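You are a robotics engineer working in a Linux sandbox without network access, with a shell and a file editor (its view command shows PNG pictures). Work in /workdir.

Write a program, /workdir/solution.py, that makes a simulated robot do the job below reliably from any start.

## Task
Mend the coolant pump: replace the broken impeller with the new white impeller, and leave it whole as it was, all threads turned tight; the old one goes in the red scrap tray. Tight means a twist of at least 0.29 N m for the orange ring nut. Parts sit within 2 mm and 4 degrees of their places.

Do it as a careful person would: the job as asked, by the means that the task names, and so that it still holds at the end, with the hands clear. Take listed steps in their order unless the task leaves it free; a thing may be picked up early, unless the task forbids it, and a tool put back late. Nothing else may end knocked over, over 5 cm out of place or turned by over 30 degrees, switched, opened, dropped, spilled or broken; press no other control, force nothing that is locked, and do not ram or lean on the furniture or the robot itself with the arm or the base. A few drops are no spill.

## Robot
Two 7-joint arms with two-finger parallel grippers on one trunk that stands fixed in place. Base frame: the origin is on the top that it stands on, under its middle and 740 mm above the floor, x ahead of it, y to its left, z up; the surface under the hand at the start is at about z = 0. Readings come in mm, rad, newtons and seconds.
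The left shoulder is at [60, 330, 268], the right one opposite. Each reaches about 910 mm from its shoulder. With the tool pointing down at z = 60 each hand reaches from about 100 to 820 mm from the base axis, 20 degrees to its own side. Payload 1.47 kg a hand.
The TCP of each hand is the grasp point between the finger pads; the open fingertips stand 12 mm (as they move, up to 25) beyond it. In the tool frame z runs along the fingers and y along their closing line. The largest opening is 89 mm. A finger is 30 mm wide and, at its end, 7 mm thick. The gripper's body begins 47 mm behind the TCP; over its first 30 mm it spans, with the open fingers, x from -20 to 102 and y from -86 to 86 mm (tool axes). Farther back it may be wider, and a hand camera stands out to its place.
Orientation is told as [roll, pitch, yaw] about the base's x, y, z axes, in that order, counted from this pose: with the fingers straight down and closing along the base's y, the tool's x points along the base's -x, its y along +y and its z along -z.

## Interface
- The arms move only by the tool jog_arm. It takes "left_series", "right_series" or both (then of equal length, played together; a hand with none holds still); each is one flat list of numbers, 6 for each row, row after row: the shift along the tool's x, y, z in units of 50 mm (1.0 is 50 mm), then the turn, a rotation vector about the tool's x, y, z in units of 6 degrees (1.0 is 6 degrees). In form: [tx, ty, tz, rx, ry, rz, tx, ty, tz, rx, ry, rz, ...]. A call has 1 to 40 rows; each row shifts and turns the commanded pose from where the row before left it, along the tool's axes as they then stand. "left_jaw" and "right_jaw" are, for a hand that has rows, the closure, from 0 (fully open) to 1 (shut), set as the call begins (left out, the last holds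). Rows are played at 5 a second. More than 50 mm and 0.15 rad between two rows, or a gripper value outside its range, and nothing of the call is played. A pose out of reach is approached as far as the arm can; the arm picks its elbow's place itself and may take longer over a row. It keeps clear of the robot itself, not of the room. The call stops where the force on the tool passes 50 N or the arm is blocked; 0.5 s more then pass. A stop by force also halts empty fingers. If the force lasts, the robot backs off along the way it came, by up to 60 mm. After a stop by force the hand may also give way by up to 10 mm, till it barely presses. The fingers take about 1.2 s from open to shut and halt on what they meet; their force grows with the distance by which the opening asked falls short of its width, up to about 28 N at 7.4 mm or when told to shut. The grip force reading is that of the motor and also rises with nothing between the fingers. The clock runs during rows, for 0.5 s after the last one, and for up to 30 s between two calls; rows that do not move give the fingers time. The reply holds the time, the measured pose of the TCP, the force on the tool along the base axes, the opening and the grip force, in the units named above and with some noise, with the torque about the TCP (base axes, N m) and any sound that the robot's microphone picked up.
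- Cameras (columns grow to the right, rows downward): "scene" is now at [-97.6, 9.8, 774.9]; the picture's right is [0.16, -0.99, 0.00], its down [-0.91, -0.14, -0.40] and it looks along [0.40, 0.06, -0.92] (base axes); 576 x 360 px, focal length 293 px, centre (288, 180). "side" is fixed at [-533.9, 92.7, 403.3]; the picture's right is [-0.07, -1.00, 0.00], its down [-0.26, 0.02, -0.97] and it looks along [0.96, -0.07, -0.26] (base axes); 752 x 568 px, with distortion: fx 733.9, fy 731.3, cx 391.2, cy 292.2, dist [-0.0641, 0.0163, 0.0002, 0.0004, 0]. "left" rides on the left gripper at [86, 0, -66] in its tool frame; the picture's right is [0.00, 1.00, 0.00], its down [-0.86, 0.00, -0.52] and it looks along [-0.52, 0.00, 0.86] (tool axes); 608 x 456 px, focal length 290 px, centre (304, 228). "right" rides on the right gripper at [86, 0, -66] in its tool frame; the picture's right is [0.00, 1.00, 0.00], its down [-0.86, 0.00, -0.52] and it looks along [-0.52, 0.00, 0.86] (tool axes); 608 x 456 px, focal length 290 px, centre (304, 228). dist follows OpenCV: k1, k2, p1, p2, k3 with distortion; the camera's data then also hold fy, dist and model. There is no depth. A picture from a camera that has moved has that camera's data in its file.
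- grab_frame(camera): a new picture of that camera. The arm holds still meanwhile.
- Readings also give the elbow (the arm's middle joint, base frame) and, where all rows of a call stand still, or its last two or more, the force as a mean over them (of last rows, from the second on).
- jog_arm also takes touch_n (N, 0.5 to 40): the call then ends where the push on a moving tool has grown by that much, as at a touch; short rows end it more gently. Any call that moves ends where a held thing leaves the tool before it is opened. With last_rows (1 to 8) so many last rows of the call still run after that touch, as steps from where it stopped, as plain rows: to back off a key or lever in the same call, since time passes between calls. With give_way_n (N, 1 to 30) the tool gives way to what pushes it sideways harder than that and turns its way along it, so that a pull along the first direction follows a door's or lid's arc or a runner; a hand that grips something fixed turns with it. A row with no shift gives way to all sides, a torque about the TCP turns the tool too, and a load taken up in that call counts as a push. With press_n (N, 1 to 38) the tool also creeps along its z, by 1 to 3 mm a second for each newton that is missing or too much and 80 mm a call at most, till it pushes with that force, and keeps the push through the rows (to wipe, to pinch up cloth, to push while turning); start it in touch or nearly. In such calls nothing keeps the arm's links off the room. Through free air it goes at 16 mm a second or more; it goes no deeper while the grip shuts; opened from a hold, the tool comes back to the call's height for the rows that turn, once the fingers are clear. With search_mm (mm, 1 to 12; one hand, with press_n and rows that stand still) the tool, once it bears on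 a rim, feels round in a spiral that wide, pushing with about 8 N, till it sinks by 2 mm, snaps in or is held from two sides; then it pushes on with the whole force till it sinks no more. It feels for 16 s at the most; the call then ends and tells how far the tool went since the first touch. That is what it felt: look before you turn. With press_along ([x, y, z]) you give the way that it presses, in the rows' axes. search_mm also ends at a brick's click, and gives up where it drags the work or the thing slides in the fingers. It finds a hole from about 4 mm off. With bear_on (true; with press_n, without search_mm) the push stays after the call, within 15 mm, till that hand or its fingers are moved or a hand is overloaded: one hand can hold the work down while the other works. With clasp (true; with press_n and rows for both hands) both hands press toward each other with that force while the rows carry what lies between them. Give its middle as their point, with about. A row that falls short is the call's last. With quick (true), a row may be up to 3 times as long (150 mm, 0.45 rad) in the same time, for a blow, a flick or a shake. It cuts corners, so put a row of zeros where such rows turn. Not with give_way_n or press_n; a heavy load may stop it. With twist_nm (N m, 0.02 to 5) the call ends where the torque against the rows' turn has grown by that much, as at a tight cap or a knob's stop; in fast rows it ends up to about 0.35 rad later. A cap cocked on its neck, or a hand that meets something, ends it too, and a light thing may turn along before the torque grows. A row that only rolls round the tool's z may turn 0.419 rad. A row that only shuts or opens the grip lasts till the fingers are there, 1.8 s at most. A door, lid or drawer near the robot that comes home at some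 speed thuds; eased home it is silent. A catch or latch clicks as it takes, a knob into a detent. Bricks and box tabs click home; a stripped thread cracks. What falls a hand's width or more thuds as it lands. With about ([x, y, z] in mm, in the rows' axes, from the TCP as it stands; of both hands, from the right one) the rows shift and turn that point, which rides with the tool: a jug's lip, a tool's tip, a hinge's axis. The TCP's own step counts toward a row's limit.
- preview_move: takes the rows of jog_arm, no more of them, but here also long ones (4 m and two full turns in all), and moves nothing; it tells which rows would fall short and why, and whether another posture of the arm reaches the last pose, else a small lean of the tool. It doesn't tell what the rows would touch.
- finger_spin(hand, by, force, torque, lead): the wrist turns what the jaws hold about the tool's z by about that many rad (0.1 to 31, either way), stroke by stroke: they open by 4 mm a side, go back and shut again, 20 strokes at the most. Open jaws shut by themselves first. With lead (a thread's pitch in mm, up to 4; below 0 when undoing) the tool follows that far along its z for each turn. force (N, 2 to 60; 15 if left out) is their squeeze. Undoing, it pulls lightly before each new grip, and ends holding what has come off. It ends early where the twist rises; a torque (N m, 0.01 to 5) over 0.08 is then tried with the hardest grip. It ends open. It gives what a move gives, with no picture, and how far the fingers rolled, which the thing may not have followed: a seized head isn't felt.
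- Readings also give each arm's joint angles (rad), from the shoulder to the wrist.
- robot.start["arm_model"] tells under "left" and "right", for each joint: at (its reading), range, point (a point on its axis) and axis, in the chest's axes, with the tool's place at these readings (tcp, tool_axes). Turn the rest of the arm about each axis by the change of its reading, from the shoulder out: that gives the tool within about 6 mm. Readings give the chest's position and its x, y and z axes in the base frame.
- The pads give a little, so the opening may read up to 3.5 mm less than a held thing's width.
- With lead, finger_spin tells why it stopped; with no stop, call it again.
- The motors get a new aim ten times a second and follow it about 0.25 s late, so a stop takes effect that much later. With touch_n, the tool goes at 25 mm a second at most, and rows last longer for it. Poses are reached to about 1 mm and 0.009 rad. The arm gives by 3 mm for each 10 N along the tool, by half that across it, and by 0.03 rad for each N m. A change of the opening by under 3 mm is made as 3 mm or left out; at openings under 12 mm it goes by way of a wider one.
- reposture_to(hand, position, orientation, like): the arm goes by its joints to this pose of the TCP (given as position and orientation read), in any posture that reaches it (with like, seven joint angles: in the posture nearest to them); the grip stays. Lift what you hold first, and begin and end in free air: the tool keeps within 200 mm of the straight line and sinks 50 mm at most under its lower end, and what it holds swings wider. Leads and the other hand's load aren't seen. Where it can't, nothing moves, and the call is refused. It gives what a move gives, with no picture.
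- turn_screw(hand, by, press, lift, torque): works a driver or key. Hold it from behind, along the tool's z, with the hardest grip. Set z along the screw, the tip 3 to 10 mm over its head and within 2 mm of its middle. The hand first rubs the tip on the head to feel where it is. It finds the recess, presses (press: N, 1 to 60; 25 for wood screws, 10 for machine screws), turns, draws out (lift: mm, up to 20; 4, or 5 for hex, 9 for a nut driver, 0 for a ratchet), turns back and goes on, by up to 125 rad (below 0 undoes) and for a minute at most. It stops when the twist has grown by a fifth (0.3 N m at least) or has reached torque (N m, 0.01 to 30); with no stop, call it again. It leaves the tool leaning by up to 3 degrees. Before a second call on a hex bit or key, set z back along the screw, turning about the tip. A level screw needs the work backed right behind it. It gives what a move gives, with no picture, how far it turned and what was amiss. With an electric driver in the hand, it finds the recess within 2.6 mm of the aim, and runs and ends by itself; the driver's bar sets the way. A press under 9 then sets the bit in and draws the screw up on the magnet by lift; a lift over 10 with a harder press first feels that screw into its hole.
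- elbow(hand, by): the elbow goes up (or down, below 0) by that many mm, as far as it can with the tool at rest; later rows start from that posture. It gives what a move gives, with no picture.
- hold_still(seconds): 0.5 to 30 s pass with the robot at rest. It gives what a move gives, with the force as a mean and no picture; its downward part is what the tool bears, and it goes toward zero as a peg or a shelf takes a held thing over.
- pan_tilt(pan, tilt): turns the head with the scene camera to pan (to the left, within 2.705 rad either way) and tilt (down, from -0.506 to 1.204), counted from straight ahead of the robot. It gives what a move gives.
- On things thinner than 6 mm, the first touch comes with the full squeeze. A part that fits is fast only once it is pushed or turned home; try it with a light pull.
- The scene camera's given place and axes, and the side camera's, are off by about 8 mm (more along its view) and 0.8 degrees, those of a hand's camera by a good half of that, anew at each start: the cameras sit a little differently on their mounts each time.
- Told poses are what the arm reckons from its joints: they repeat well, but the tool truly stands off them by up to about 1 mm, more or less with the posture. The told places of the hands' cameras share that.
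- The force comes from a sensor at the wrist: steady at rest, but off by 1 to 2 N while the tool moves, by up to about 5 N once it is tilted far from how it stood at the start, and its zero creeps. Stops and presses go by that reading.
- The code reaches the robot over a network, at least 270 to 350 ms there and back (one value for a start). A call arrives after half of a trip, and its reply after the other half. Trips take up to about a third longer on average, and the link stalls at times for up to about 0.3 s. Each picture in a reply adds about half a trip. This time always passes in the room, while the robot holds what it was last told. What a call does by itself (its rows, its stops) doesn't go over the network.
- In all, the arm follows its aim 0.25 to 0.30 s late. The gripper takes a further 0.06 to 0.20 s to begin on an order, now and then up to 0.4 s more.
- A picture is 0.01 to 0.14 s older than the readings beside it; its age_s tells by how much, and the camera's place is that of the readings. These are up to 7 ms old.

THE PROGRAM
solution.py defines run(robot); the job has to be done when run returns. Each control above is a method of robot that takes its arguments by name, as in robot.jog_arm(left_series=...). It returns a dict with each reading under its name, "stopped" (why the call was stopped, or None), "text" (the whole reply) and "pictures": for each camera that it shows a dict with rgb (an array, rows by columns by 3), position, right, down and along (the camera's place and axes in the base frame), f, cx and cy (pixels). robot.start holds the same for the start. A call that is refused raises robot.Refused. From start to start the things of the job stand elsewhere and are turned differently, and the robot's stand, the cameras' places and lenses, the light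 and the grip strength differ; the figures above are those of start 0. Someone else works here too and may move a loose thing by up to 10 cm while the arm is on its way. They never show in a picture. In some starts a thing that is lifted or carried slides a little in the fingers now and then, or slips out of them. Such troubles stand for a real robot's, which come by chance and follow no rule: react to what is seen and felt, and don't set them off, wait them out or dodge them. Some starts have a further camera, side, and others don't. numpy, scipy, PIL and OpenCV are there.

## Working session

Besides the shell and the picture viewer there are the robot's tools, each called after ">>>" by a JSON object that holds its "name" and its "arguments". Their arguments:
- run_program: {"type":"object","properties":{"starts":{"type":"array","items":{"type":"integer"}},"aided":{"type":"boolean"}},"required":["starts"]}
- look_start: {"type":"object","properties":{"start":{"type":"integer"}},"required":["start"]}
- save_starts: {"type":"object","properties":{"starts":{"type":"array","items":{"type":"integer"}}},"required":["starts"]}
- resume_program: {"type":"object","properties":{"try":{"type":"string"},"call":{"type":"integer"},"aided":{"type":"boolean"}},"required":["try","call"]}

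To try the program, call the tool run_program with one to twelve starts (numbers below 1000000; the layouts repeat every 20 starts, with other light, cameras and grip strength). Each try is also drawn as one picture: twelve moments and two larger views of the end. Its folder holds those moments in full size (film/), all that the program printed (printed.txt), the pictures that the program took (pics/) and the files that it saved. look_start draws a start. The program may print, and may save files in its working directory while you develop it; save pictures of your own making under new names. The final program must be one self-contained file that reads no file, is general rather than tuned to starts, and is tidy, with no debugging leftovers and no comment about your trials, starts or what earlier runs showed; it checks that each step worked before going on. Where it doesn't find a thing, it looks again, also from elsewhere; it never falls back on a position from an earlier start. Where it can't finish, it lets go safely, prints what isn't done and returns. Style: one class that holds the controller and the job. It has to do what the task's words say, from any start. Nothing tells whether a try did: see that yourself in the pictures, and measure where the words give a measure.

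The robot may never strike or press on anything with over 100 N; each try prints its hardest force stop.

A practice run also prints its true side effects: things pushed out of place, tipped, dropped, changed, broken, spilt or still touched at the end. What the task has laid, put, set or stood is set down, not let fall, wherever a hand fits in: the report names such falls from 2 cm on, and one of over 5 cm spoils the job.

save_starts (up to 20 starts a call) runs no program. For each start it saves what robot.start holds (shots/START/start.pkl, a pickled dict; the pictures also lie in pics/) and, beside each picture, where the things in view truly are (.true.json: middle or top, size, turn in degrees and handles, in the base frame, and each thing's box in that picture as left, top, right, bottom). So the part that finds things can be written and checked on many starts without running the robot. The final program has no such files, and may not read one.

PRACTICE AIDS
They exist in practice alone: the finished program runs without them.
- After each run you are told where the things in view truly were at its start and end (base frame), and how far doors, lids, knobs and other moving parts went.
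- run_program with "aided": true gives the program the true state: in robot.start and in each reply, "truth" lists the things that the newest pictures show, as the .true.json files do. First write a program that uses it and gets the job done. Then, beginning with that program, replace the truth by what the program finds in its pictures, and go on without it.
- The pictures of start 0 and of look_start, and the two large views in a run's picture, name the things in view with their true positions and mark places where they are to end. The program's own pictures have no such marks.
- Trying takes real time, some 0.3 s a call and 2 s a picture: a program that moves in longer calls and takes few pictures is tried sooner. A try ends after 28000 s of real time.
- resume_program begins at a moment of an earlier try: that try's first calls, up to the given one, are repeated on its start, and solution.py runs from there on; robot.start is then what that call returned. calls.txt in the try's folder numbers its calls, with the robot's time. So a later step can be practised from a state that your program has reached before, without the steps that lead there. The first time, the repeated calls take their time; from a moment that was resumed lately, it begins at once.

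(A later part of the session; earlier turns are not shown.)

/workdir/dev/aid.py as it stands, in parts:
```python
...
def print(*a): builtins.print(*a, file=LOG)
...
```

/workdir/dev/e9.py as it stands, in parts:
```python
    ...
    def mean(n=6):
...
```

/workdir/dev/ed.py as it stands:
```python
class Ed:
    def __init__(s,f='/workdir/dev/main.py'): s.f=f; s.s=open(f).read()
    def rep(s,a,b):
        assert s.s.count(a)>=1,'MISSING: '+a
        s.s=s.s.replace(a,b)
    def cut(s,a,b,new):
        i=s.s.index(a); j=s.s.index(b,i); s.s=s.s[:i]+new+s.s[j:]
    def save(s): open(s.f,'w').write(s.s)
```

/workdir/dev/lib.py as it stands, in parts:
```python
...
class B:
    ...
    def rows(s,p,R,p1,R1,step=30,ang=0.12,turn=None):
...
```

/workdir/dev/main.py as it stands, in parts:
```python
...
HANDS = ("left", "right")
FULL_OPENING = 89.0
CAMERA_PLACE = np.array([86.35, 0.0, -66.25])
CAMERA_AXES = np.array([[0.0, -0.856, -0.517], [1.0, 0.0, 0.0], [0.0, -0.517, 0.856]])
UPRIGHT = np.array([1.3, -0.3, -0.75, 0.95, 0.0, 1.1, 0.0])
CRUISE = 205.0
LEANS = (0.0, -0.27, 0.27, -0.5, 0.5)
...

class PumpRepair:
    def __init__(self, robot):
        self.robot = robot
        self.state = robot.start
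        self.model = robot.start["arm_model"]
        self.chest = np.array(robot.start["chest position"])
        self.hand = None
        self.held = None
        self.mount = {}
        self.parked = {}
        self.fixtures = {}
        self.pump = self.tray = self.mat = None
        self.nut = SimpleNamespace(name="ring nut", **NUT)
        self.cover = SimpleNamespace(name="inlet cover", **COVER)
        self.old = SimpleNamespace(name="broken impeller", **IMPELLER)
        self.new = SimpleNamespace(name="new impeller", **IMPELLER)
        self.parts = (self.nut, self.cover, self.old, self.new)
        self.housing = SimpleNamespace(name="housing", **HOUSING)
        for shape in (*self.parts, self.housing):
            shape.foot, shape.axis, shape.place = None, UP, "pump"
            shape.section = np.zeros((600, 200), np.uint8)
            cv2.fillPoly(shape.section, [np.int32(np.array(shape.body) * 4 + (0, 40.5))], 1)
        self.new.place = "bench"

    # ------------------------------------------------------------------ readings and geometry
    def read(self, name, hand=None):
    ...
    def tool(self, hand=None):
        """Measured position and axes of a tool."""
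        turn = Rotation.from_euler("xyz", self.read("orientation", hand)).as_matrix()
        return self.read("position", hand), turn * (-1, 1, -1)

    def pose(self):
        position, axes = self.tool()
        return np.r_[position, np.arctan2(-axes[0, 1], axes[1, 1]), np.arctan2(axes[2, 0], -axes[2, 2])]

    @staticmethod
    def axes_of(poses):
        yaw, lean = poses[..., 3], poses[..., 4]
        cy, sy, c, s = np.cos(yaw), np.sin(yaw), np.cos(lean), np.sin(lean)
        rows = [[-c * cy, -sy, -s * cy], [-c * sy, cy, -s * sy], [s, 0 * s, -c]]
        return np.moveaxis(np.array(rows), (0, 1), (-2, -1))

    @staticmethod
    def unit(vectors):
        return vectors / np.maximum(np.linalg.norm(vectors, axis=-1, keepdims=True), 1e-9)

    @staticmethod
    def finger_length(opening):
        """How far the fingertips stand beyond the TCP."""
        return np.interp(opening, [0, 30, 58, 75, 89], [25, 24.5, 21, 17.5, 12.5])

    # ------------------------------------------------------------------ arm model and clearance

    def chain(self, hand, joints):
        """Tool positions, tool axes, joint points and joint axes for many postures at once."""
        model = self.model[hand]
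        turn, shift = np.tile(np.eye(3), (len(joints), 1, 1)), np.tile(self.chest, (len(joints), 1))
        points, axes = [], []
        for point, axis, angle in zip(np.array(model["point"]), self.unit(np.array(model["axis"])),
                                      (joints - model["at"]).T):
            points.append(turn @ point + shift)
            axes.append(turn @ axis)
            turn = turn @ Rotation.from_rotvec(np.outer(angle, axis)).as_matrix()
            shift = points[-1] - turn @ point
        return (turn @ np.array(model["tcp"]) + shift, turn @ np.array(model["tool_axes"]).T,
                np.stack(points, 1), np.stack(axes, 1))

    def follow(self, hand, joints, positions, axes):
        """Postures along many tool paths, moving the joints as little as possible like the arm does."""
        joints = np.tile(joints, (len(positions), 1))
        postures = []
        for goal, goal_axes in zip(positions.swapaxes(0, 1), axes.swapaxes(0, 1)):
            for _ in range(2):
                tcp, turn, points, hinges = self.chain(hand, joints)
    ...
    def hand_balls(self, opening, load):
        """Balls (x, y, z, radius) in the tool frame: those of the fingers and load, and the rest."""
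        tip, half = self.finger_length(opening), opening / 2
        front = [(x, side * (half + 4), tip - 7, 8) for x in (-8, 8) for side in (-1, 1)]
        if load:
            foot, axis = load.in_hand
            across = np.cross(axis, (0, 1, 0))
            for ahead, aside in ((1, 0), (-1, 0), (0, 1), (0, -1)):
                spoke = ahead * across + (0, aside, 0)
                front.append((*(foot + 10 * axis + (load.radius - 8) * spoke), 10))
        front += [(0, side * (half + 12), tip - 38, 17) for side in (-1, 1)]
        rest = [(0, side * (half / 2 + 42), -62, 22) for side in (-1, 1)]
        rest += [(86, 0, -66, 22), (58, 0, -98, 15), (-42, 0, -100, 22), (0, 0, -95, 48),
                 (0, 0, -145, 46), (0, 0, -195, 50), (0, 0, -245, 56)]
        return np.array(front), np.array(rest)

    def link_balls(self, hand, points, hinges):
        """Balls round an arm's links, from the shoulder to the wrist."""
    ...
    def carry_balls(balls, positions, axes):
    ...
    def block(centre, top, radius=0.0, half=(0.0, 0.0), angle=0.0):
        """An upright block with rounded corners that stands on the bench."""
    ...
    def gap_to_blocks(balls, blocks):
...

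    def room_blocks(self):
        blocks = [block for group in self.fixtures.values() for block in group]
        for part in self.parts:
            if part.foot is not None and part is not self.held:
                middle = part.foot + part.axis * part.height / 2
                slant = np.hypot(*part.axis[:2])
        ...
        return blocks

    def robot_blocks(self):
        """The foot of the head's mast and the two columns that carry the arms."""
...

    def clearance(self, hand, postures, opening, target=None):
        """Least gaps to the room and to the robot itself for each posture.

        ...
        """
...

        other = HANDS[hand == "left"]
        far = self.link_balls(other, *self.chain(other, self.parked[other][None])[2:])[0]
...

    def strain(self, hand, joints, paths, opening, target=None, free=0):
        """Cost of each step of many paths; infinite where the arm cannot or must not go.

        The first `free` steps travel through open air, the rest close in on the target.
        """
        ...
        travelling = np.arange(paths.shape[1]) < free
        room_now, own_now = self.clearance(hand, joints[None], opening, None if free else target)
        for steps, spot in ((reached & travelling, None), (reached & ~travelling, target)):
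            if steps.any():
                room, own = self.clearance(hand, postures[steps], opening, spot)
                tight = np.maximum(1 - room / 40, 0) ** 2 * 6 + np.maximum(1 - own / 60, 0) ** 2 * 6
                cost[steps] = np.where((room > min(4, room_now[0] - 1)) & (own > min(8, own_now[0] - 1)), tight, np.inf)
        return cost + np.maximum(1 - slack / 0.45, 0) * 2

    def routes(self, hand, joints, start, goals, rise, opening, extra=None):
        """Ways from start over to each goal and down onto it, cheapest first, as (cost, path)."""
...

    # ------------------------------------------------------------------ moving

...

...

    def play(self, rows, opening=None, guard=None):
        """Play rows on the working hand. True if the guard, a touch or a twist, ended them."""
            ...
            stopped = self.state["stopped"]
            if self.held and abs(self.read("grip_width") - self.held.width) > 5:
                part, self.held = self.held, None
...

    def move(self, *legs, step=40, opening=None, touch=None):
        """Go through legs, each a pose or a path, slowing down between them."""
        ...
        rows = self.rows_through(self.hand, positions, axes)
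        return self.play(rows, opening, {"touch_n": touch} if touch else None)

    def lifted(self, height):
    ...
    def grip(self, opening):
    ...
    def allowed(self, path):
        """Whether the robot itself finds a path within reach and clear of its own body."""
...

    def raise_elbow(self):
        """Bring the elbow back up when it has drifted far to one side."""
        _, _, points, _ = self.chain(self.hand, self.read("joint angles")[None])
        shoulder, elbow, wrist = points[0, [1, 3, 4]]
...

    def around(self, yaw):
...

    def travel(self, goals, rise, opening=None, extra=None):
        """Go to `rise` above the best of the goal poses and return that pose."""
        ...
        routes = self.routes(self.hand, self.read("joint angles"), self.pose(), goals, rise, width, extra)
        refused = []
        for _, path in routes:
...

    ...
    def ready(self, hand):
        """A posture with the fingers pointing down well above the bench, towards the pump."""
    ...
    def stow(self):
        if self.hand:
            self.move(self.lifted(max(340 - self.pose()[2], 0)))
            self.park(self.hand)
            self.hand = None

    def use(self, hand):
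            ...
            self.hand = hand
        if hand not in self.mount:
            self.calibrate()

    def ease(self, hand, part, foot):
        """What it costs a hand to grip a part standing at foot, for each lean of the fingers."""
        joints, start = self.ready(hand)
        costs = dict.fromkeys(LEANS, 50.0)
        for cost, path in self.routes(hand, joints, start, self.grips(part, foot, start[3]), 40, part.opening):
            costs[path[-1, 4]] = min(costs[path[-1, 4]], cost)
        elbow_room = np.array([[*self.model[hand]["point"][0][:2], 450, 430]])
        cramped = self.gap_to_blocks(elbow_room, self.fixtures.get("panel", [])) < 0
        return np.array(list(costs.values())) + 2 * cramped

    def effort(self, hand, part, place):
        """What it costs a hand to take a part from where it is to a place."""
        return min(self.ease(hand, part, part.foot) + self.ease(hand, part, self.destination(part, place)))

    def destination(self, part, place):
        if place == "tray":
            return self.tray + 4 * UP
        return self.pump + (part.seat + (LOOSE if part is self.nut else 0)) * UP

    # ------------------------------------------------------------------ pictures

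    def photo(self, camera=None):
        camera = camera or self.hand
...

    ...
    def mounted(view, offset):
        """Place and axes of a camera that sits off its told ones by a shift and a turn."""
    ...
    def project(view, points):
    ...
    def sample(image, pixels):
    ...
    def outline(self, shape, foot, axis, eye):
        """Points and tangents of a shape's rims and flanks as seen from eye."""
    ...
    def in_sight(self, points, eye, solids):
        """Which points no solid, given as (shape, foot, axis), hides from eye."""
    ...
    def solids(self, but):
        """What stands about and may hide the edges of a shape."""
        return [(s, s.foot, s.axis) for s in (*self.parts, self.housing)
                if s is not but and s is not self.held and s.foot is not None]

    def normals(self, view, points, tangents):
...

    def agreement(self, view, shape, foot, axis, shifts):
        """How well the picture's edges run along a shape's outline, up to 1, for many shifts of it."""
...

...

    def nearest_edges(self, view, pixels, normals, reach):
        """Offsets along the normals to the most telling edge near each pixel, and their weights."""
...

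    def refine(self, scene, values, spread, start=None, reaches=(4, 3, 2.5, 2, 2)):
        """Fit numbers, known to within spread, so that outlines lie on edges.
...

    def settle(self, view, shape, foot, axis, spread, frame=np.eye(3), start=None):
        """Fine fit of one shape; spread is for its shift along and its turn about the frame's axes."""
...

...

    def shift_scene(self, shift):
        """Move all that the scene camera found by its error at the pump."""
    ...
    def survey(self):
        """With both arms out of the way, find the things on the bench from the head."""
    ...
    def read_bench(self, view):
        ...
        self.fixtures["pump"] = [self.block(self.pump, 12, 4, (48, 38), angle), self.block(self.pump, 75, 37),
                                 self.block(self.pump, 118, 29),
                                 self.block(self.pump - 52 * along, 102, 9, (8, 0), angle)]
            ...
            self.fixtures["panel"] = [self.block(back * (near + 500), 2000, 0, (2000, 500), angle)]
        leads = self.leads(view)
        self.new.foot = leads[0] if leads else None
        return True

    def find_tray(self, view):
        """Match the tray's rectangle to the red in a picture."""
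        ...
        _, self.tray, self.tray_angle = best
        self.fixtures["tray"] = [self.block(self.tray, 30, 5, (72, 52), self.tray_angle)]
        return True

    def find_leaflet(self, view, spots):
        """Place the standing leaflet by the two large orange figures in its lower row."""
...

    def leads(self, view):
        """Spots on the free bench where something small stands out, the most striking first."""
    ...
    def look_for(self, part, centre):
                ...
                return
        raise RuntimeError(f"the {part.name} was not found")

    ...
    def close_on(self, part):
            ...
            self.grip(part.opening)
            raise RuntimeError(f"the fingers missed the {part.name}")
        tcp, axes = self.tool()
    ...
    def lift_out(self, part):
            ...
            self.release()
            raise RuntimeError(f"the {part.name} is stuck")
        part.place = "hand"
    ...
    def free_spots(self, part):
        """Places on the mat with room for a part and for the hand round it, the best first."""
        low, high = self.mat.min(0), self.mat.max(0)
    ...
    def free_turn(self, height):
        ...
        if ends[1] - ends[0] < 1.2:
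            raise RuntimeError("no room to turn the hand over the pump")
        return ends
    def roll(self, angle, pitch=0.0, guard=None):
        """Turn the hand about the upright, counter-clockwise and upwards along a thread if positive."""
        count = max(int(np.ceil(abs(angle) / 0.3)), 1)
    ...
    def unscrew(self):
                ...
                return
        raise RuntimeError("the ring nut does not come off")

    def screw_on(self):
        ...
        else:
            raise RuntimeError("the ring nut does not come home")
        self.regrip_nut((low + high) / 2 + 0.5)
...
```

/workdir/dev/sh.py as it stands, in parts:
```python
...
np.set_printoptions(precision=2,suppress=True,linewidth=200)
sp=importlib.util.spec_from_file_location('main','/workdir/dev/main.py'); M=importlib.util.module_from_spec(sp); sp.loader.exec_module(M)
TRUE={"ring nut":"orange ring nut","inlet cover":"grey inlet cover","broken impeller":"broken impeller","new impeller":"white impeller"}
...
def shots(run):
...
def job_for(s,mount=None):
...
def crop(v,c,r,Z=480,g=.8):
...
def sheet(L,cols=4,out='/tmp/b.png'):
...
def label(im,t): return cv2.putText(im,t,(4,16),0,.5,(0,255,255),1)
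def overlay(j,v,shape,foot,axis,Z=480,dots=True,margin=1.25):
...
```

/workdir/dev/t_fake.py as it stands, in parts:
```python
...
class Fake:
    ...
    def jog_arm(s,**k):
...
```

>>> {"name": "run_program", "arguments": {"starts": [10,12,13,14,15,16,17,18,19,5], "aided": true}}

```text
start 10: the program ran to its end; ended at 480 s after 283 calls; force stops 0; side effects: cp worn was dropped, not set down; picture: runs/013_start10/film.png
truly, at the start (base frame, mm): white impeller middle [286.0, -68.0, 27.0], turned -161.0 degrees; grey inlet cover middle [226.0, 57.0, 135.0], turned -135.0 degrees; orange ring nut middle [226.0, 57.0, 120.0], turned -135.0 degrees; broken impeller middle [226.0, 57.0, 111.0], turned -135.0 degrees; red scrap tray top [382.0, 212.0, 4.0], turned -135.0 degrees; leaflet middle [589.0, 82.0, 133.0], turned -137.0 degrees; red scrap tray middle [382.0, 212.0, 15.0], turned -135.0 degrees
truly, at the end (base frame, mm): white impeller middle [308.0, -54.0, 27.0], turned -161.0 degrees; grey inlet cover middle [154.0, -70.0, 21.0], turned -135.0 degrees; orange ring nut middle [94.0, -146.0, 9.0], turned -23.0 degrees; broken impeller middle [232.0, -179.0, 18.0], turned -33.0 degrees; red scrap tray top [382.0, 212.0, 4.0], turned -135.0 degrees; red scrap tray middle [382.0, 212.0, 15.0], turned -135.0 degrees; leaflet middle [589.0, 82.0, 133.0], turned -137.0 degrees
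ring  95 [ 1. -1.  9.] 0; ring  123 [32. -6.  9.] 0; ring  71 [ 1. -1.  9.] 0; inlet 93 [22. 21. 21.] 0; inlet 92 [-0. -1. 21.] 0; inlet 79 [ 1.  0. 21.] 0; broke 157 [64. -4. 18.] 121; new i 80 [-0. -1. 27.] 0; new i 149 [-0. -1. 27.] 0; new i 86 [  5. -14.  27.] 0;

start 12: the program ran to its end; ended at 358 s after 215 calls; force stops 0; side effects: none; picture: runs/013_start12/film.png
truly, at the start (base frame, mm): white impeller middle [230.0, -70.0, 27.0], turned -135.0 degrees; grey inlet cover middle [156.0, -14.0, 135.0], turned -135.0 degrees; orange ring nut middle [156.0, -14.0, 120.0], turned -135.0 degrees; red scrap tray top [311.0, 142.0, 4.0], turned -135.0 degrees; leaflet middle [545.0, 3.0, 133.0], turned -119.0 degrees; red scrap tray middle [311.0, 142.0, 15.0], turned -135.0 degrees
truly, at the end (base frame, mm): white impeller middle [225.0, -201.0, 18.0], turned -137.0 degrees; grey inlet cover middle [-24.0, -213.0, 18.0], turned -27.0 degrees; orange ring nut middle [307.0, -20.0, 9.0], turned 19.0 degrees; broken impeller middle [156.0, -14.0, 111.0], turned -135.0 degrees; red scrap tray top [311.0, 142.0, 4.0], turned -135.0 degrees; red scrap tray middle [311.0, 142.0, 15.0], turned -135.0 degrees; leaflet middle [545.0, 3.0, 133.0], turned -119.0 degrees
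ring  112 [-48.  -7.   9.] 0; ring  109 [ 13. -20.   9.] 0; ring  88 [-1.  6.  9.] 0; inlet 130 [-4.  9. 21.] 0; inlet 81 [-0.  0. 21.] 0; new i 79 [ 37. -40.  18.] 121;

start 13: the program ran to its end; ended at 440 s after 265 calls; force stops 0; side effects: none; picture: runs/013_start13/film.png
truly, at the start (base frame, mm): white impeller middle [284.0, -56.0, 27.0], turned -141.0 degrees; grey inlet cover middle [226.0, 57.0, 135.0], turned -135.0 degrees; orange ring nut middle [226.0, 57.0, 120.0], turned -135.0 degrees; broken impeller middle [226.0, 57.0, 111.0], turned -135.0 degrees; red scrap tray top [382.0, 212.0, 4.0], turned -135.0 degrees; leaflet middle [596.0, 116.0, 133.0], turned -132.0 degrees; red scrap tray middle [382.0, 212.0, 15.0], turned -135.0 degrees
truly, at the end (base frame, mm): white impeller middle [367.0, -53.0, 18.0], turned -78.0 degrees; grey inlet cover middle [185.0, -147.0, 21.0], turned -141.0 degrees; orange ring nut middle [109.0, -143.0, 9.0], turned 122.0 degrees; broken impeller middle [19.0, -191.0, 20.0], turned -163.0 degrees; red scrap tray top [382.0, 212.0, 4.0], turned -135.0 degrees; red scrap tray middle [382.0, 212.0, 15.0], turned -135.0 degrees; leaflet middle [596.0, 116.0, 133.0], turned -132.0 degrees
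ring  76 [-9.  8.  9.] 0; ring  128 [1. 1. 9.] 0; ring  134 [14.  4.  9.] 0; inlet 100 [-11. -55.  21.] 0; inlet 75 [-6. 20. 21.] 0; inlet 84 [-0. -0. 21.] 0; broke 78 [ 14. -29.  20.] 75; new i 76 [ 24. -10.  27.] 0; new i 124 [ 62. -11.  18.] 121;

start 14: the program ran to its end; ended at 399 s after 248 calls; force stops 0; side effects: cp worn was dropped, not set down; picture: runs/013_start14/film.png
truly, at the start (base frame, mm): white impeller middle [128.0, 83.0, 27.0], turned 161.0 degrees; grey inlet cover middle [226.0, 57.0, 135.0], turned -135.0 degrees; orange ring nut middle [226.0, 57.0, 120.0], turned -135.0 degrees; red scrap tray top [382.0, 212.0, 4.0], turned -135.0 degrees; red scrap tray middle [382.0, 212.0, 15.0], turned -135.0 degrees; leaflet middle [639.0, 115.0, 133.0], turned -140.0 degrees
truly, at the end (base frame, mm): white impeller middle [126.0, -159.0, 20.0], turned 158.0 degrees; grey inlet cover middle [306.0, -38.0, 21.0], turned -123.0 degrees; orange ring nut middle [171.0, -99.0, 9.0], turned 5.0 degrees; broken impeller middle [330.0, 33.0, 20.0], turned -119.0 degrees; red scrap tray top [382.0, 212.0, 4.0], turned -135.0 degrees; red scrap tray middle [382.0, 212.0, 15.0], turned -135.0 degrees; leaflet middle [639.0, 115.0, 133.0], turned -140.0 degrees
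ring  105 [-5.  1.  9.] 0; ring  122 [9. 8. 9.] 0; ring  155 [-0. -0.  9.] 0; inlet 73 [-0. -0. 21.] 0; inlet 134 [-0. -0. 21.] 0; inlet 96 [-0.  1. 21.] 0; broke 149 [-36.  12.  20.] 75; new i 143 [ 45. -15.  20.] 75;

start 15: the program ran to its end; ended at 434 s after 243 calls; force stops 0; side effects: none; picture: runs/013_start15/film.png
truly, at the start (base frame, mm): white impeller middle [181.0, -161.0, 27.0], turned -61.0 degrees; grey inlet cover middle [170.0, -50.0, 135.0], turned -90.0 degrees; orange ring nut middle [170.0, -50.0, 120.0], turned -90.0 degrees; red scrap tray top [170.0, 170.0, 4.0], turned -90.0 degrees; leaflet middle [446.0, 292.0, 133.0], turned -72.0 degrees; red scrap tray middle [170.0, 170.0, 15.0], turned -90.0 degrees
truly, at the end (base frame, mm): white impeller middle [568.0, -429.0, 20.0], turned -115.0 degrees; grey inlet cover middle [253.0, 93.0, 21.0], turned -59.0 degrees; orange ring nut middle [472.0, -164.0, 9.0], turned 70.0 degrees; broken impeller middle [283.0, -87.0, 18.0], turned 96.0 degrees; red scrap tray top [169.0, 170.0, 4.0], turned -91.0 degrees; red scrap tray middle [169.0, 170.0, 15.0], turned -91.0 degrees
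ring  100 [-0. -1.  9.] 0; ring  118 [-63.  -5.   9.] 0; ring  148 [181. -26.   9.] 180; inlet 138 [ 1. -1. 21.] 0; inlet 113 [-56.  17.  21.] 0; inlet 79 [-38.  -9.  21.] 0; broke 111 [-8. 51. 18.] 121;

start 16: the program ran to its end; ended at 410 s after 246 calls; force stops 0; side effects: cp worn was dropped, not set down; picture: runs/013_start16/film.png
truly, at the start (base frame, mm): white impeller middle [131.0, 68.0, 27.0], turned 39.0 degrees; grey inlet cover middle [297.0, 127.0, 135.0], turned -135.0 degrees; orange ring nut middle [297.0, 127.0, 120.0], turned -135.0 degrees; red scrap tray top [452.0, 283.0, 4.0], turned -135.0 degrees; leaflet middle [677.0, 178.0, 133.0], turned -126.0 degrees; red scrap tray middle [452.0, 283.0, 15.0], turned -135.0 degrees
truly, at the end (base frame, mm): white impeller middle [228.0, 67.0, 18.0], turned -73.0 degrees; grey inlet cover middle [273.0, -48.0, 21.0], turned -124.0 degrees; orange ring nut middle [350.0, -128.0, 9.0], turned 45.0 degrees; broken impeller middle [348.0, 4.0, 18.0], turned 6.0 degrees; red scrap tray top [452.0, 283.0, 4.0], turned -135.0 degrees; red scrap tray middle [452.0, 283.0, 15.0], turned -135.0 degrees; leaflet middle [677.0, 178.0, 133.0], turned -126.0 degrees
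ring  94 [1. 1. 9.] 0; ring  156 [ 3. -4.  9.] 0; ring  154 [ 82. -54.   9.] 0; inlet 143 [ 5. -1. 21.] 0; inlet 68 [-0.  0. 21.] 0; inlet 107 [-25. -19.  21.] 0; broke 126 [-55. -42.  18.] 121; new i 118 [20. 51. 18.] 121;

start 17: the program ran to its end; ended at 429 s after 257 calls; force stops 0; side effects: cp worn was dropped, not set down; picture: runs/013_start17/film.png
truly, at the start (base frame, mm): white impeller middle [335.0, -81.0, 27.0], turned -87.0 degrees; grey inlet cover middle [170.0, -50.0, 135.0], turned -90.0 degrees; orange ring nut middle [170.0, -50.0, 120.0], turned -90.0 degrees; red scrap tray top [170.0, 170.0, 4.0], turned -90.0 degrees; leaflet middle [473.0, 185.0, 133.0], turned -73.0 degrees; red scrap tray middle [170.0, 170.0, 15.0], turned -90.0 degrees
truly, at the end (base frame, mm): white impeller middle [324.0, -187.0, 20.0], turned -23.0 degrees; grey inlet cover middle [315.0, 154.0, 18.0], turned 84.0 degrees; orange ring nut middle [286.0, -5.0, 9.0], turned 148.0 degrees; broken impeller middle [224.0, 74.0, 18.0], turned -91.0 degrees; red scrap tray top [170.0, 170.0, 4.0], turned -90.0 degrees; red scrap tray middle [170.0, 170.0, 15.0], turned -90.0 degrees; leaflet middle [474.0, 185.0, 133.0], turned -73.0 degrees
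ring  103 [-1. -1.  9.] 0; ring  146 [30. -2.  9.] 0; ring  60 [  8. -52.   9.] 0; inlet 137 [ 6. -6. 21.] 0; inlet 101 [-13.   1.  21.] 0; inlet 97 [22.  2. 18.] 114; broke 123 [-54.  -3.  18.] 121; new i 75 [31.  6. 20.] 75;

start 18: the program ran to its end; ended at 427 s after 250 calls; force stops 0; side effects: cp worn was dropped, not set down; picture: runs/013_start18/film.png
truly, at the start (base frame, mm): white impeller middle [310.0, -117.0, 27.0], turned -110.0 degrees; grey inlet cover middle [170.0, -50.0, 135.0], turned -90.0 degrees; orange ring nut middle [170.0, -50.0, 120.0], turned -90.0 degrees; red scrap tray top [170.0, 170.0, 4.0], turned -90.0 degrees; leaflet middle [494.0, 220.0, 133.0], turned -81.0 degrees
truly, at the end (base frame, mm): white impeller middle [282.0, -92.0, 18.0], turned 132.0 degrees; grey inlet cover middle [266.0, 225.0, 18.0], turned 155.0 degrees; orange ring nut middle [360.0, -14.0, 9.0], turned 131.0 degrees; broken impeller middle [316.0, 174.0, 20.0], turned -168.0 degrees; red scrap tray top [170.0, 170.0, 4.0], turned -90.0 degrees; red scrap tray middle [170.0, 170.0, 15.0], turned -90.0 degrees; leaflet middle [494.0, 220.0, 133.0], turned -81.0 degrees
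ring  153 [0. 0. 9.] 0; ring  153 [17. 20.  9.] 0; ring  150 [71. -8.  9.] 0; inlet 120 [-1. -1. 21.] 0; inlet 82 [-23.  51.  18.] 114; broke 72 [ 9.  1. 27.] 0; broke 133 [27. 60. 20.] 75; new i 143 [-7. 49. 18.] 121;

start 19: the program ran to its end; ended at 410 s after 240 calls; force stops 0; side effects: none; picture: runs/013_start19/film.png
truly, at the start (base frame, mm): white impeller middle [39.0, -97.0, 27.0], turned 95.0 degrees; grey inlet cover middle [170.0, -50.0, 135.0], turned -90.0 degrees; orange ring nut middle [170.0, -50.0, 120.0], turned -90.0 degrees; red scrap tray top [170.0, 170.0, 4.0], turned -90.0 degrees; leaflet middle [433.0, 291.0, 133.0], turned -62.0 degrees; red scrap tray middle [170.0, 170.0, 15.0], turned -90.0 degrees
truly, at the end (base frame, mm): white impeller middle [311.0, -149.0, 20.0], turned 58.0 degrees; grey inlet cover middle [293.0, 41.0, 21.0], turned -72.0 degrees; orange ring nut middle [336.0, 129.0, 9.0], turned 168.0 degrees; broken impeller middle [168.0, -50.0, 126.0], turned -80.0 degrees; red scrap tray top [170.0, 170.0, 4.0], turned -90.0 degrees; red scrap tray middle [170.0, 170.0, 15.0], turned -90.0 degrees
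ring  113 [-52. -18.   9.] 0; ring  106 [-35.  34.   9.] 0; ring  99 [47. 14.  9.] 0; inlet 107 [-1.  1. 21.] 0; inlet 145 [59. 13. 21.] 0; inlet 79 [-1.  0. 21.] 0; new i 107 [ 7. 36. 20.] 75;

start 5: the program ran to its end; ended at 414 s after 260 calls; force stops 0; side effects: cp worn was dropped, not set down; picture: runs/013_start5/film.png
truly, at the start (base frame, mm): white impeller middle [55.0, -93.0, 27.0], turned 92.0 degrees; grey inlet cover middle [170.0, -150.0, 135.0], turned -90.0 degrees; orange ring nut middle [170.0, -150.0, 120.0], turned -90.0 degrees; red scrap tray top [170.0, 70.0, 4.0], turned -90.0 degrees; leaflet middle [442.0, 211.0, 133.0], turned -62.0 degrees; red scrap tray middle [170.0, 70.0, 15.0], turned -90.0 degrees
truly, at the end (base frame, mm): white impeller middle [328.0, 148.0, 20.0], turned 104.0 degrees; grey inlet cover middle [290.0, -178.0, 18.0], turned 166.0 degrees; orange ring nut middle [301.0, 45.0, 9.0], turned -106.0 degrees; broken impeller middle [222.0, -83.0, 20.0], turned -65.0 degrees; red scrap tray top [170.0, 70.0, 4.0], turned -90.0 degrees; red scrap tray middle [170.0, 70.0, 15.0], turned -90.0 degrees
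ring  104 [ 22. 100.   9.] 180; inlet 151 [-4. 47. 21.] 0; inlet 92 [-1. -0. 21.] 0; inlet 116 [-4. -3. 18.] 114; broke 149 [-12. -28.  20.] 75; new i 138 [-2. 16. 27.] 0; new i 69 [-12. -22.  27.] 0; new i 73 [34.  8. 20.] 75;
```

```bash
cd /workdir; for i in 10 12 13 14 15 16 17 18 19 5; do echo "== $i"; grep -hE "TORQUE|ERR|left the tool|'yaw'" runs/013_start$i/log.txt | sed -E 's/\[ *-?[0-9.]+ +-?[0-9.]+ +(-?[0-9.]+) *\] \[.*\] yaw/\1 yaw/; s/\{.*(yaw.: [-0-9.]+).*/\1/; s/#[0-9]+ t=[0-9]+ //; s/TORQUE //' | cut -c1-110 | tr '\n' '|'; echo; done
```

```text
== 10
closed 0. yaw 151.4 22.3 57.6|0.4 -0.1 yaw 145.7 21.4 57.2|0.15 0.05 yaw 145.5 22.1 57.2|0.15 -0.17 yaw 145.2 22.3 57.2|open -0.01 yaw 145.7 0.0 77.8|yaw': -137.0|
== 12
closed 0. yaw 138.3 27.8 58.1|0.4 -0.12 yaw 136.8 27.2 58.1|0.15 -0.08 yaw 136.7 27.1 58.1|0.15 -0.06 yaw 136.6 27.8 58.1|open -0.01 yaw 136.6 0.1 78.0|yaw': -137.0|ERR no clear way for this hand|ERR the inlet cover slipped out of the fingers|
== 13
closed 0.01 yaw 151.6 27.1 57.7|0.4 -0.18 yaw 150.4 27.6 57.7|0.15 -0.21 yaw 149.9 27.6 57.7|0.15 -0.18 yaw 149.6 27.9 57.7|open 0. yaw 149.9 0.0 77.5|yaw': -136.0|
== 14
closed 0.01 yaw 153.1 27.5 57.7|0.4 -0.23 yaw 152.2 27.5 57.7|0.15 -0.19 yaw 151.8 27.4 57.7|0.15 -0.18 yaw 151.5 27.1 57.7|open 0. yaw 152.0 0.1 78.0|yaw': -137.0|
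== 15
closed 0.08 yaw -81.9 27.2 57.1|0.4 0.02 yaw -83.1 27.0 57.1|0.15 -0.01 yaw -83.1 26.6 57.1|0.15 -0.08 yaw -83.3 26.9 57.1|open 0.01 yaw -83.3 0.1 77.5|yaw': -92.0|   #211 jog_arm: heard: thud, thud / stopped in row 9 (right hand): the held thing left the tool; the commande|ERR the new impeller slipped out of the fingers|
== 16
closed -0.01 yaw 170.3 27.6 57.2|0.4 -0.12 yaw 166.6 27.2 57.2|0.15 0.09 yaw 166.3 27.2 57.2|0.15 -0.09 yaw 166.1 26.9 57.2|open 0. yaw 166.1 0.0 78.5|yaw': -139.0|
== 17
closed 0.16 yaw -81.6 26.5 57.2|0.4 -0.04 yaw -82.9 27.4 57.2|0.15 -0.18 yaw -83.0 27.9 57.2|0.15 0.02 yaw -83.2 27.2 57.2|open 0. yaw -83.1 0.1 77.5|yaw': -92.0|
== 18
closed 0. yaw -83.2 23.6 57.6|0.4 -0.23 yaw -84.5 23.7 57.6|0.15 -0.32 yaw -84.8 23.7 57.6|0.15 0.03 yaw -85.1 24.0 57.6|open 0. yaw -85.1 0.1 78.0|yaw': -92.0|
== 19
closed -0.02 yaw -88.5 27.9 58.1|0.4 -0.16 yaw -89.5 27.1 58.1|0.15 -0.13 yaw -89.9 27.2 58.1|0.15 -0.08 yaw -90.0 27.2 58.1|open 0.01 yaw -90.0 0.1 78.0|yaw': -92.0|   #187 jog_arm: stopped in row 4 (right hand): the held thing left the tool; the commanded pose is now the me|ERR the broken impeller slipped out of the fingers|
== 5
closed -0.06 yaw 131.9 27.2 58.0|0.4 -0.27 yaw 128.6 26.6 57.7|0.15 -0.12 yaw 128.2 27.0 57.7|0.15 -0.02 yaw 128.0 26.3 57.7|open 0. yaw 128.0 0.0 78.0|yaw': -91.0|
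```

```bash
cd /workdir; grep -B7 -A2 "left the tool" runs/013_start15/log.txt | cut -c1-170; sed -n 203,212p runs/013_start15/calls.txt;  grep -B4 -A2 "left the tool" runs/013_start19/log.txt | cut -c1-170; cat > /tmp/v2.py <<'E'
import sys; sys.path.insert(0,'/workdir/dev')
from sh import *
L=[]
for run,name in (('013_start15','broken impeller'),('013_start15','ring nut'),('013_start17','inlet cover'),('013_start17','new impeller'),('013_start16','new impeller'),('013_start19','broken impeller')):
    c=[]
    for s in shots(run)[::-1]:
        t=s['truth'].get(TRUE[name])
        if t and s['camera']!='scene' and (t['tilt']>3 or t['centre'][2]==126):
            d=np.linalg.norm(np.array(s['picture']['position'])-t['centre']); c.append((d,s['n'],s,t))
    for d,n,s,t in sorted(c,key=lambda x:x[:2])[:2]:
        j,v=job_for(s); im,f=crop(v,j.project(v,np.array(t['centre'])),v.f*42/d,400); L.append(label(im,f"{run} {n} tilt {t['tilt']} yaw {t['yaw']}"))
sheet(L)
E
python3 /tmp/v2.py
```

```text
#192 t=348 travel right [ 291. -139.  174.] [-96.   0.] q [ 1.02 -0.56 -0.32  2.69 -0.2   1.   -0.62]
   #195 jog_arm: heard: thud
#199 t=359 DROP broken impeller h 112 lean -43 -> [-8. 51. 18.] tilt 121 yaw 96.0
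#201 t=365 travel right [ 190. -163.   67.] [-36.  29.] q [ 1.32 -0.87 -1.04  2.98 -0.32  0.95 -1.74]
#202 t=365 spot new impeller score 0.87 [ 181.53 -160.42   -0.07] err [ 0.41  0.61 -0.57] true [ 181. -161.   27.] tilt 0.3/0
#205 t=370 spot new impeller score 0.81 [ 181.23 -160.61   -0.11] err [ 0.14  0.45 -0.61] true [ 181. -161.   27.] tilt 0.2/0
#207 t=374 closed new impeller 12.7 [-22.02   0.    63.78] F [-0.7 -0.4  0. ]
   #211 jog_arm: heard: thud, thud / stopped in row 9 (right hand): the held thing left the tool; the commanded pose is now the measured one
#211 t=381 ERR the new impeller slipped out of the fingers
#213 t=387 travel right [ 472. -164.  200.] [-140.    0.] q [ 0.98 -0.06 -0.58  2.18 -0.04  1.02 -0.29]
203 367.2 s jog_arm
204 370.0 s jog_arm
205 370.4 s grab_frame
206 371.9 s jog_arm
207 373.9 s jog_arm
208 375.6 s jog_arm
209 378.2 s jog_arm
210 378.6 s preview_move
211 381.2 s jog_arm
212 381.8 s preview_move
#179 t=317 travel right [171. -51. 147.] [-92.   0.] q [ 0.73 -0.59  0.44  2.68  0.28  1.02 -0.58]
#180 t=317 spot broken impeller score 0.74 [171.04 -51.31  83.97] err [ 1.17 -1.09 -0.53] true [170. -50. 111.] tilt 0.6/0
#183 t=321 spot broken impeller score 0.62 [171.26 -50.42  84.56] err [ 1.32 -0.21  0.06] true [170. -50. 111.] tilt 0.5/0
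#185 t=325 closed broken impeller 13.3 [ 0.28 -0.   62.94] F [-0.9  0.   0.9]
   #187 jog_arm: stopped in row 4 (right hand): the held thing left the tool; the commanded pose is now the measured one
#187 t=329 ERR the broken impeller slipped out of the fingers
#190 t=336 travel right [ 52. -99.  67.] [-1. 29.] q [ 1.4  -0.5  -0.2   2.95  0.48  0.91 -2.23]
```

View /tmp/b.png

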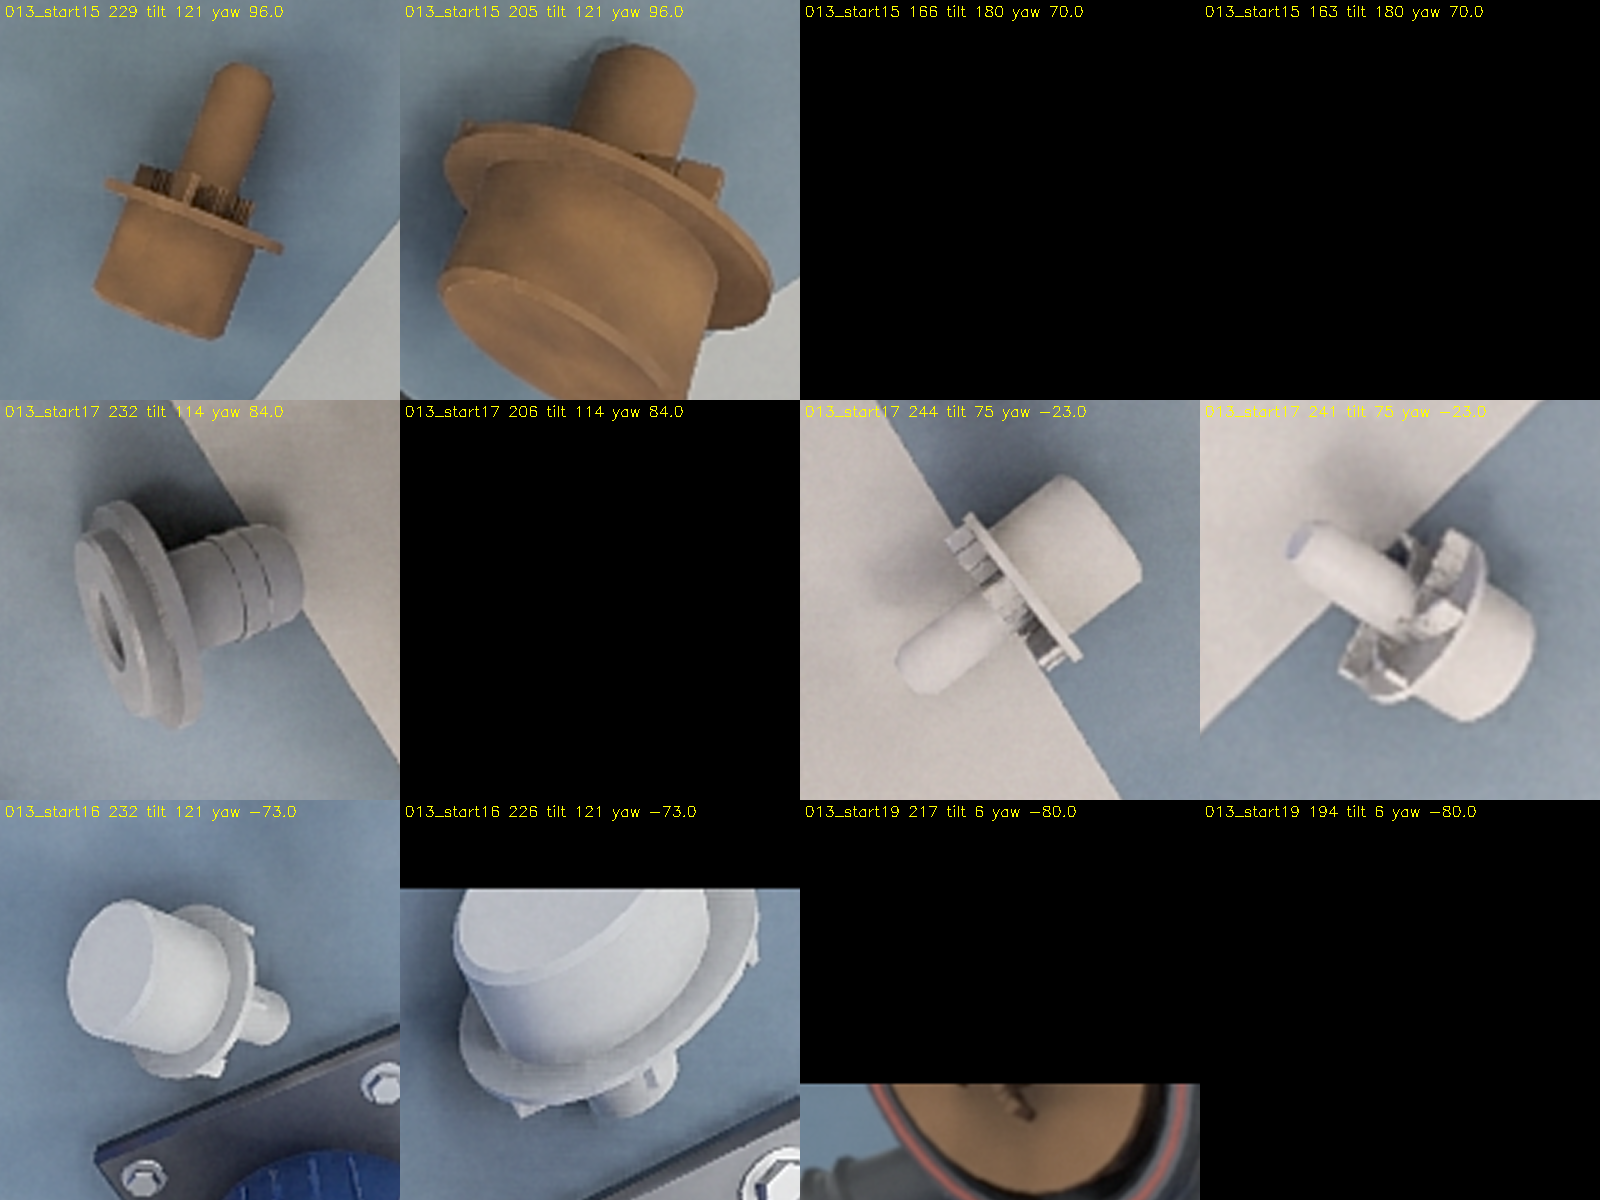

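```bash
cd /workdir; cp dev/main.py dev/main_v1.py; cat dev/ed.py; cat > /tmp/e.py <<'E'
s=open('/workdir/dev/main.py').read()
def rep(a,b):
    global s
    assert s.count(a)==1,(s.count(a),a); s=s.replace(a,b)
def cut(a,b,new):
    global s
    i=s.index(a); j=s.index(b,i) if b else len(s); s=s[:i]+new+s[j:]
cut("CRUISE = 205.0","class PumpRepair",'''CRUISE = 135.0
LEANS = (0.0, -0.27, 0.27, -0.5, 0.5)
PITCH = 2.0
LOOSE = 6.0
TIGHT = 0.5
TRAY_FLOOR = 4.0

# Round shapes, in (radius, height). body: the section that hides things; rims: circles that show
# as edges; sides: cones, from one circle to another, whose flanks show as edges.
# seat: height of a part's foot in the pump. shank: the stretch that the pads may take, above which
# nothing is wider. tips: how low the fingers may go on the upright part. rests: the tilts at which
# it comes to rest, and sway: from how far off it falls back to one of them.
NUT = dict(
    body=[(26.4, 0.3), (28.8, 0.3), (28.8, 16.5), (27, 17.6), (17.1, 17.6), (17.1, 13.3), (26.4, 13.3)],
    rims=[(26, 0), (29.2, 0), (29, 16.8), (16.87, 17.9), (16.87, 12.9)], sides=[(29.25, 2, 29.25, 16)],
    radius=29, height=18, width=57.5, opening=78, seat=111, shank=(1, 16), tips=4,
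    rests=(0, np.pi / 2, np.pi), sway=0.12)
COVER = dict(
    body=[(0, 0.3), (19.3, 0.3), (19.3, 6.1), (24.1, 6.1), (24.1, 9.5), (10.8, 9.5), (10.8, 26),
          (11.6, 33), (9.6, 40.6), (0, 40.6)],
    rims=[(8, 0), (19.6, 0), (24.4, 5.8), (24.4, 9.8), (11.1, 9.8), (9.85, 40.9), (8.03, 40.9)],
    sides=[(11.1, 12, 11.1, 24), (12, 33, 9.85, 40.5)],
    radius=24.5, height=41, width=22.5, opening=60, seat=114, shank=(12, 35), tips=14,
    rests=(0, 1.99), sway=0.6)
IMPELLER = dict(
    body=[(0, 0.3), (13.5, 0.3), (14, 1.2), (14, 19), (19, 20.3), (19, 21.7), (6.3, 21.7), (6.3, 50),
          (4.2, 52.5), (0, 52.5)],
    rims=[(13.8, 0), (19.35, 22), (4.5, 52.8)], sides=[(14.4, 2, 14.4, 17), (6.57, 31, 6.57, 50)],
    radius=19, height=53, width=12.9, opening=50, seat=84, shank=(31, 50), tips=38,
    rests=(0, 1.31, 2.11), sway=0.26)
HOUSING = dict(
    body=[(0, 0), (33, 0), (33, 72), (28, 72), (28, 105), (25, 105), (25, 118), (20.5, 118), (20.5, 101),
          (15, 101), (15, 84), (0, 84)],
    rims=[(20.2, 118.3), (21.9, 119.9), (24.15, 119.9)], sides=[], height=120)


''')
rep('''        self.mount = {}
''','''        self.mount = {}
        self.pump_seen = {}
''')
rep('''        self.new.place = "bench"
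''','''        self.new.place, self.new.last = "bench", None
''')
rep('''    # ------------------------------------------------------------------ arm model and clearance
''','''    @staticmethod
    def tilted(tilts, count):
        """Axes at some tilts from the upright, with count headings for each."""
        return [np.array([np.sin(tilt) * np.cos(heading), np.sin(tilt) * np.sin(heading), np.cos(tilt)])
                for tilt in tilts for heading in np.arange(count if np.sin(tilt) > 0.01 else 1) * 2 * np.pi / count]

    @staticmethod
    def resting(part, spot, axis):
        """The foot of a part that has its middle over spot and its lowest point as high as spot."""
        low = min(height * axis[2] - radius * np.hypot(*axis[:2]) for radius, height in part.rims)
        return spot - np.r_[axis[:2] * part.height / 2, low]

    def ground(self, part, foot, axis):
        """The spot under the middle of a part, as high as its lowest point."""
        return foot - self.resting(part, np.zeros(3), axis)

    def load(self):
        """Foot and axis of the held part."""
        tcp, axes = self.tool()
        return tcp + axes @ self.held.in_hand[0], axes @ self.held.in_hand[1]

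    def at_pump(self, spot):
        return np.linalg.norm((spot - self.pump)[:2]) < 30

    def in_tray(self, spot):
        x, y = (spot - self.tray)[:2]
        c, s = np.cos(self.tray_angle), np.sin(self.tray_angle)
        return abs(c * x + s * y) < 70 and abs(c * y - s * x) < 50

    # ------------------------------------------------------------------ arm model and clearance
''')
rep('''            for ahead, aside in ((1, 0), (-1, 0), (0, 1), (0, -1)):
                spoke = ahead * across + (0, aside, 0)
                front.append((*(foot + 10 * axis + (load.radius - 8) * spoke), 10))
''','''            for ahead, aside in ((1, 0), (-1, 0), (0, 1), (0, -1)):
                spoke = ahead * across + (0, aside, 0)
                front.append((*(foot + 9 * axis + (load.radius - 8) * spoke), 9))
''')
cut("    def room_blocks(self):","    def robot_blocks",'''    def room_blocks(self, spared=()):
        """What stands on the bench, but for the things named in spared."""
        blocks = [block for name, group in self.fixtures.items() if name not in spared for block in group]
        for part in self.parts:
            if part.foot is not None and part.name not in spared:
                middle = part.foot + part.axis * part.height / 2
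                slant = np.hypot(*part.axis[:2])
                top = middle[2] + part.height / 2 * abs(part.axis[2]) + part.radius * slant
                blocks.append(self.block(middle, top, part.radius + 0.15 * part.height * slant))
        return blocks

    def spared(self, spot, part=None):
        """Names of the things that the fingers may come near when they work at a spot."""
        names = ["bench", part.name] if part else ["bench"]
        if self.at_pump(spot):
            names += ["pump"] + [p.name for p in self.parts if p.foot is not None and self.at_pump(p.foot)]
        return names

''')
cut("    def clearance(self","        other = HANDS[hand",'''    def clearance(self, hand, postures, opening, spared=()):
        """Least gaps to the room and to the robot itself for each posture."""
        tcp, axes, points, hinges = self.chain(hand, postures)
        front, rest = (self.carry_balls(b, tcp, axes) for b in self.hand_balls(opening, self.held))
        links = self.link_balls(hand, points, hinges)
        bench = [self.block((0, 0), 0, 5000)]
        loose = [name for name in spared if name not in self.fixtures]
        room = np.minimum(self.gap_to_blocks(np.concatenate([rest, links], 1), self.room_blocks(loose) + bench),
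                          2 * self.gap_to_blocks(front, self.room_blocks(spared) + ([] if spared else bench)))

''')
rep("def strain(self, hand, joints, paths, opening, target=None, free=0):","def strain(self, hand, joints, paths, opening, spared=(), free=0):")
rep("The first `free` steps travel through open air, the rest close in on the target.","The first `free` steps travel through open air, the rest close in on the spared things.")
rep("None if free else target)","() if free else spared)")
rep('''        for steps, spot in ((reached & travelling, None), (reached & ~travelling, target)):
            if steps.any():
                room, own = self.clearance(hand, postures[steps], opening, spot)
''','''        for steps, names in ((reached & travelling, ()), (reached & ~travelling, spared)):
            if steps.any():
                room, own = self.clearance(hand, postures[steps], opening, names)
''')
rep('''                cost[steps] = np.where((room > min(4, room_now[0] - 1)) & (own > min(8, own_now[0] - 1)), tight, np.inf)
''','''                clear = (room > np.clip(room_now[0] - 1, 0, 4)) & (own > min(8, own_now[0] - 1))
                cost[steps] = np.where(clear, tight, np.inf)
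''')
cut("    def routes(self","    # ------------------------------------------------------------------ moving",'''    def routes(self, hand, joints, start, goals, rise, opening, spared, extra=0.0):
        """Ways from start over to each goal and down onto it, cheapest first, as (cost, path)."""
        share = np.linspace(0, 1, 13)[1:, None]
        paths, effort = [], []
        for (goal, toll), bow, lift in itertools.product(
                zip(goals, np.broadcast_to(extra, len(goals))), (0, -90, 90), (None, 0, 70)):
            away = goal[:2] - start[:2]
            if (bow or lift is None) and np.linalg.norm(away) < 50 or (bow and lift is None):
                continue
            over = goal + (0, 0, rise, 0, 0)
            first, last = start.copy(), goal.copy()
            first[2], last[2] = max(start[2], CRUISE), max(over[2], CRUISE)
            if lift is not None:
                first[2] = last[2] = max(first[2], last[2]) + lift
            level = first + share * (last - first)
            level[:, :2] += bow * np.sin(np.pi * share) * self.unit(away[::-1] * (1, -1))
            level[:, 2] = np.interp(share[:, 0], (0.45, 1) if first[2] > last[2] else (0, 0.55), (first[2], last[2]))
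            paths.append(np.vstack([first, level, np.linspace(last, over, 4)[1:], (over + goal) / 2, goal]))
            effort.append(abs(bow) / 150 + (level[:, 2].mean() - over[2]) / 120 + 0.12 * abs(goal[3] - start[3])
                          + 3 * abs(goal[4]) + toll)
        if not paths:
            return []
        paths = np.array(paths)
        cost = self.strain(hand, joints, paths, opening, spared, free=13)
        cost = cost.max(1) + cost[:, -1] + effort
        return [(cost[i], paths[i]) for i in np.argsort(cost) if np.isfinite(cost[i])]

''')
cut("    def play(self","    def move(self",'''    def play(self, rows, opening=None, **guard):
        """Play rows on the working hand. True if the guard, a touch, twist or search, ended them."""
        for first in range(0, len(rows), 40):
            order = {f"{self.hand}_series": np.ravel(rows[first:first + 40]).tolist(), **guard}
            if opening is not None:
                order[f"{self.hand}_jaw"] = float(1 - opening / FULL_OPENING)
            self.state = self.robot.jog_arm(**order)
            stopped = self.state["stopped"] or ""
            if self.held and ("left the tool" in stopped or abs(self.read("grip_width") - self.held.width) > 6):
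                part = self.held
                part.last, part.place, self.held = self.load()[0], "astray", None
                raise RuntimeError(f"the {part.name} slipped out of the fingers")
            if stopped and guard and ("asked" in stopped or "search_mm" in guard):
                return True
            if stopped or "out of reach" in self.state["text"]:
                raise RuntimeError(f"the arm was held up: {stopped or 'out of reach'}")
        return False

''')
rep('''        return self.play(rows, opening, {"touch_n": touch} if touch else None)
''','''        return self.play(rows, opening, **({"touch_n": touch} if touch else {}))
''')
rep('''    def raise_elbow(self):''','''    def rise_to(self, height):
        """Go straight up to a height, or as near to it as the arm can."""
        for share in (1, 0.6, 0.3):
            goal = self.lifted(share * (height - self.pose()[2]))
            if height > self.pose()[2] and self.allowed(goal[None]):
                self.move(goal, step=25)
                return

    def raise_elbow(self):''')
cut("    def travel(self","        refused = []",'''    def travel(self, goals, rise, opening=None, spared=(), extra=0.0):
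        """Go to `rise` above the best of the goal poses, each with its extra cost, and return that pose."""
        self.raise_elbow()
        width = float(self.read("grip_width")) if opening is None else opening
        routes = self.routes(self.hand, self.read("joint angles"), self.pose(), goals, rise, width, spared, extra)
''')
rep('''            self.move(self.lifted(max(340 - self.pose()[2], 0)))
''','''            self.rise_to(340)
''')
cut('''        if hand not in self.mount:
            self.calibrate()''',"    # ------------------------------------------------------------------ pictures",'''        if hand not in self.mount:
            self.calibrate()
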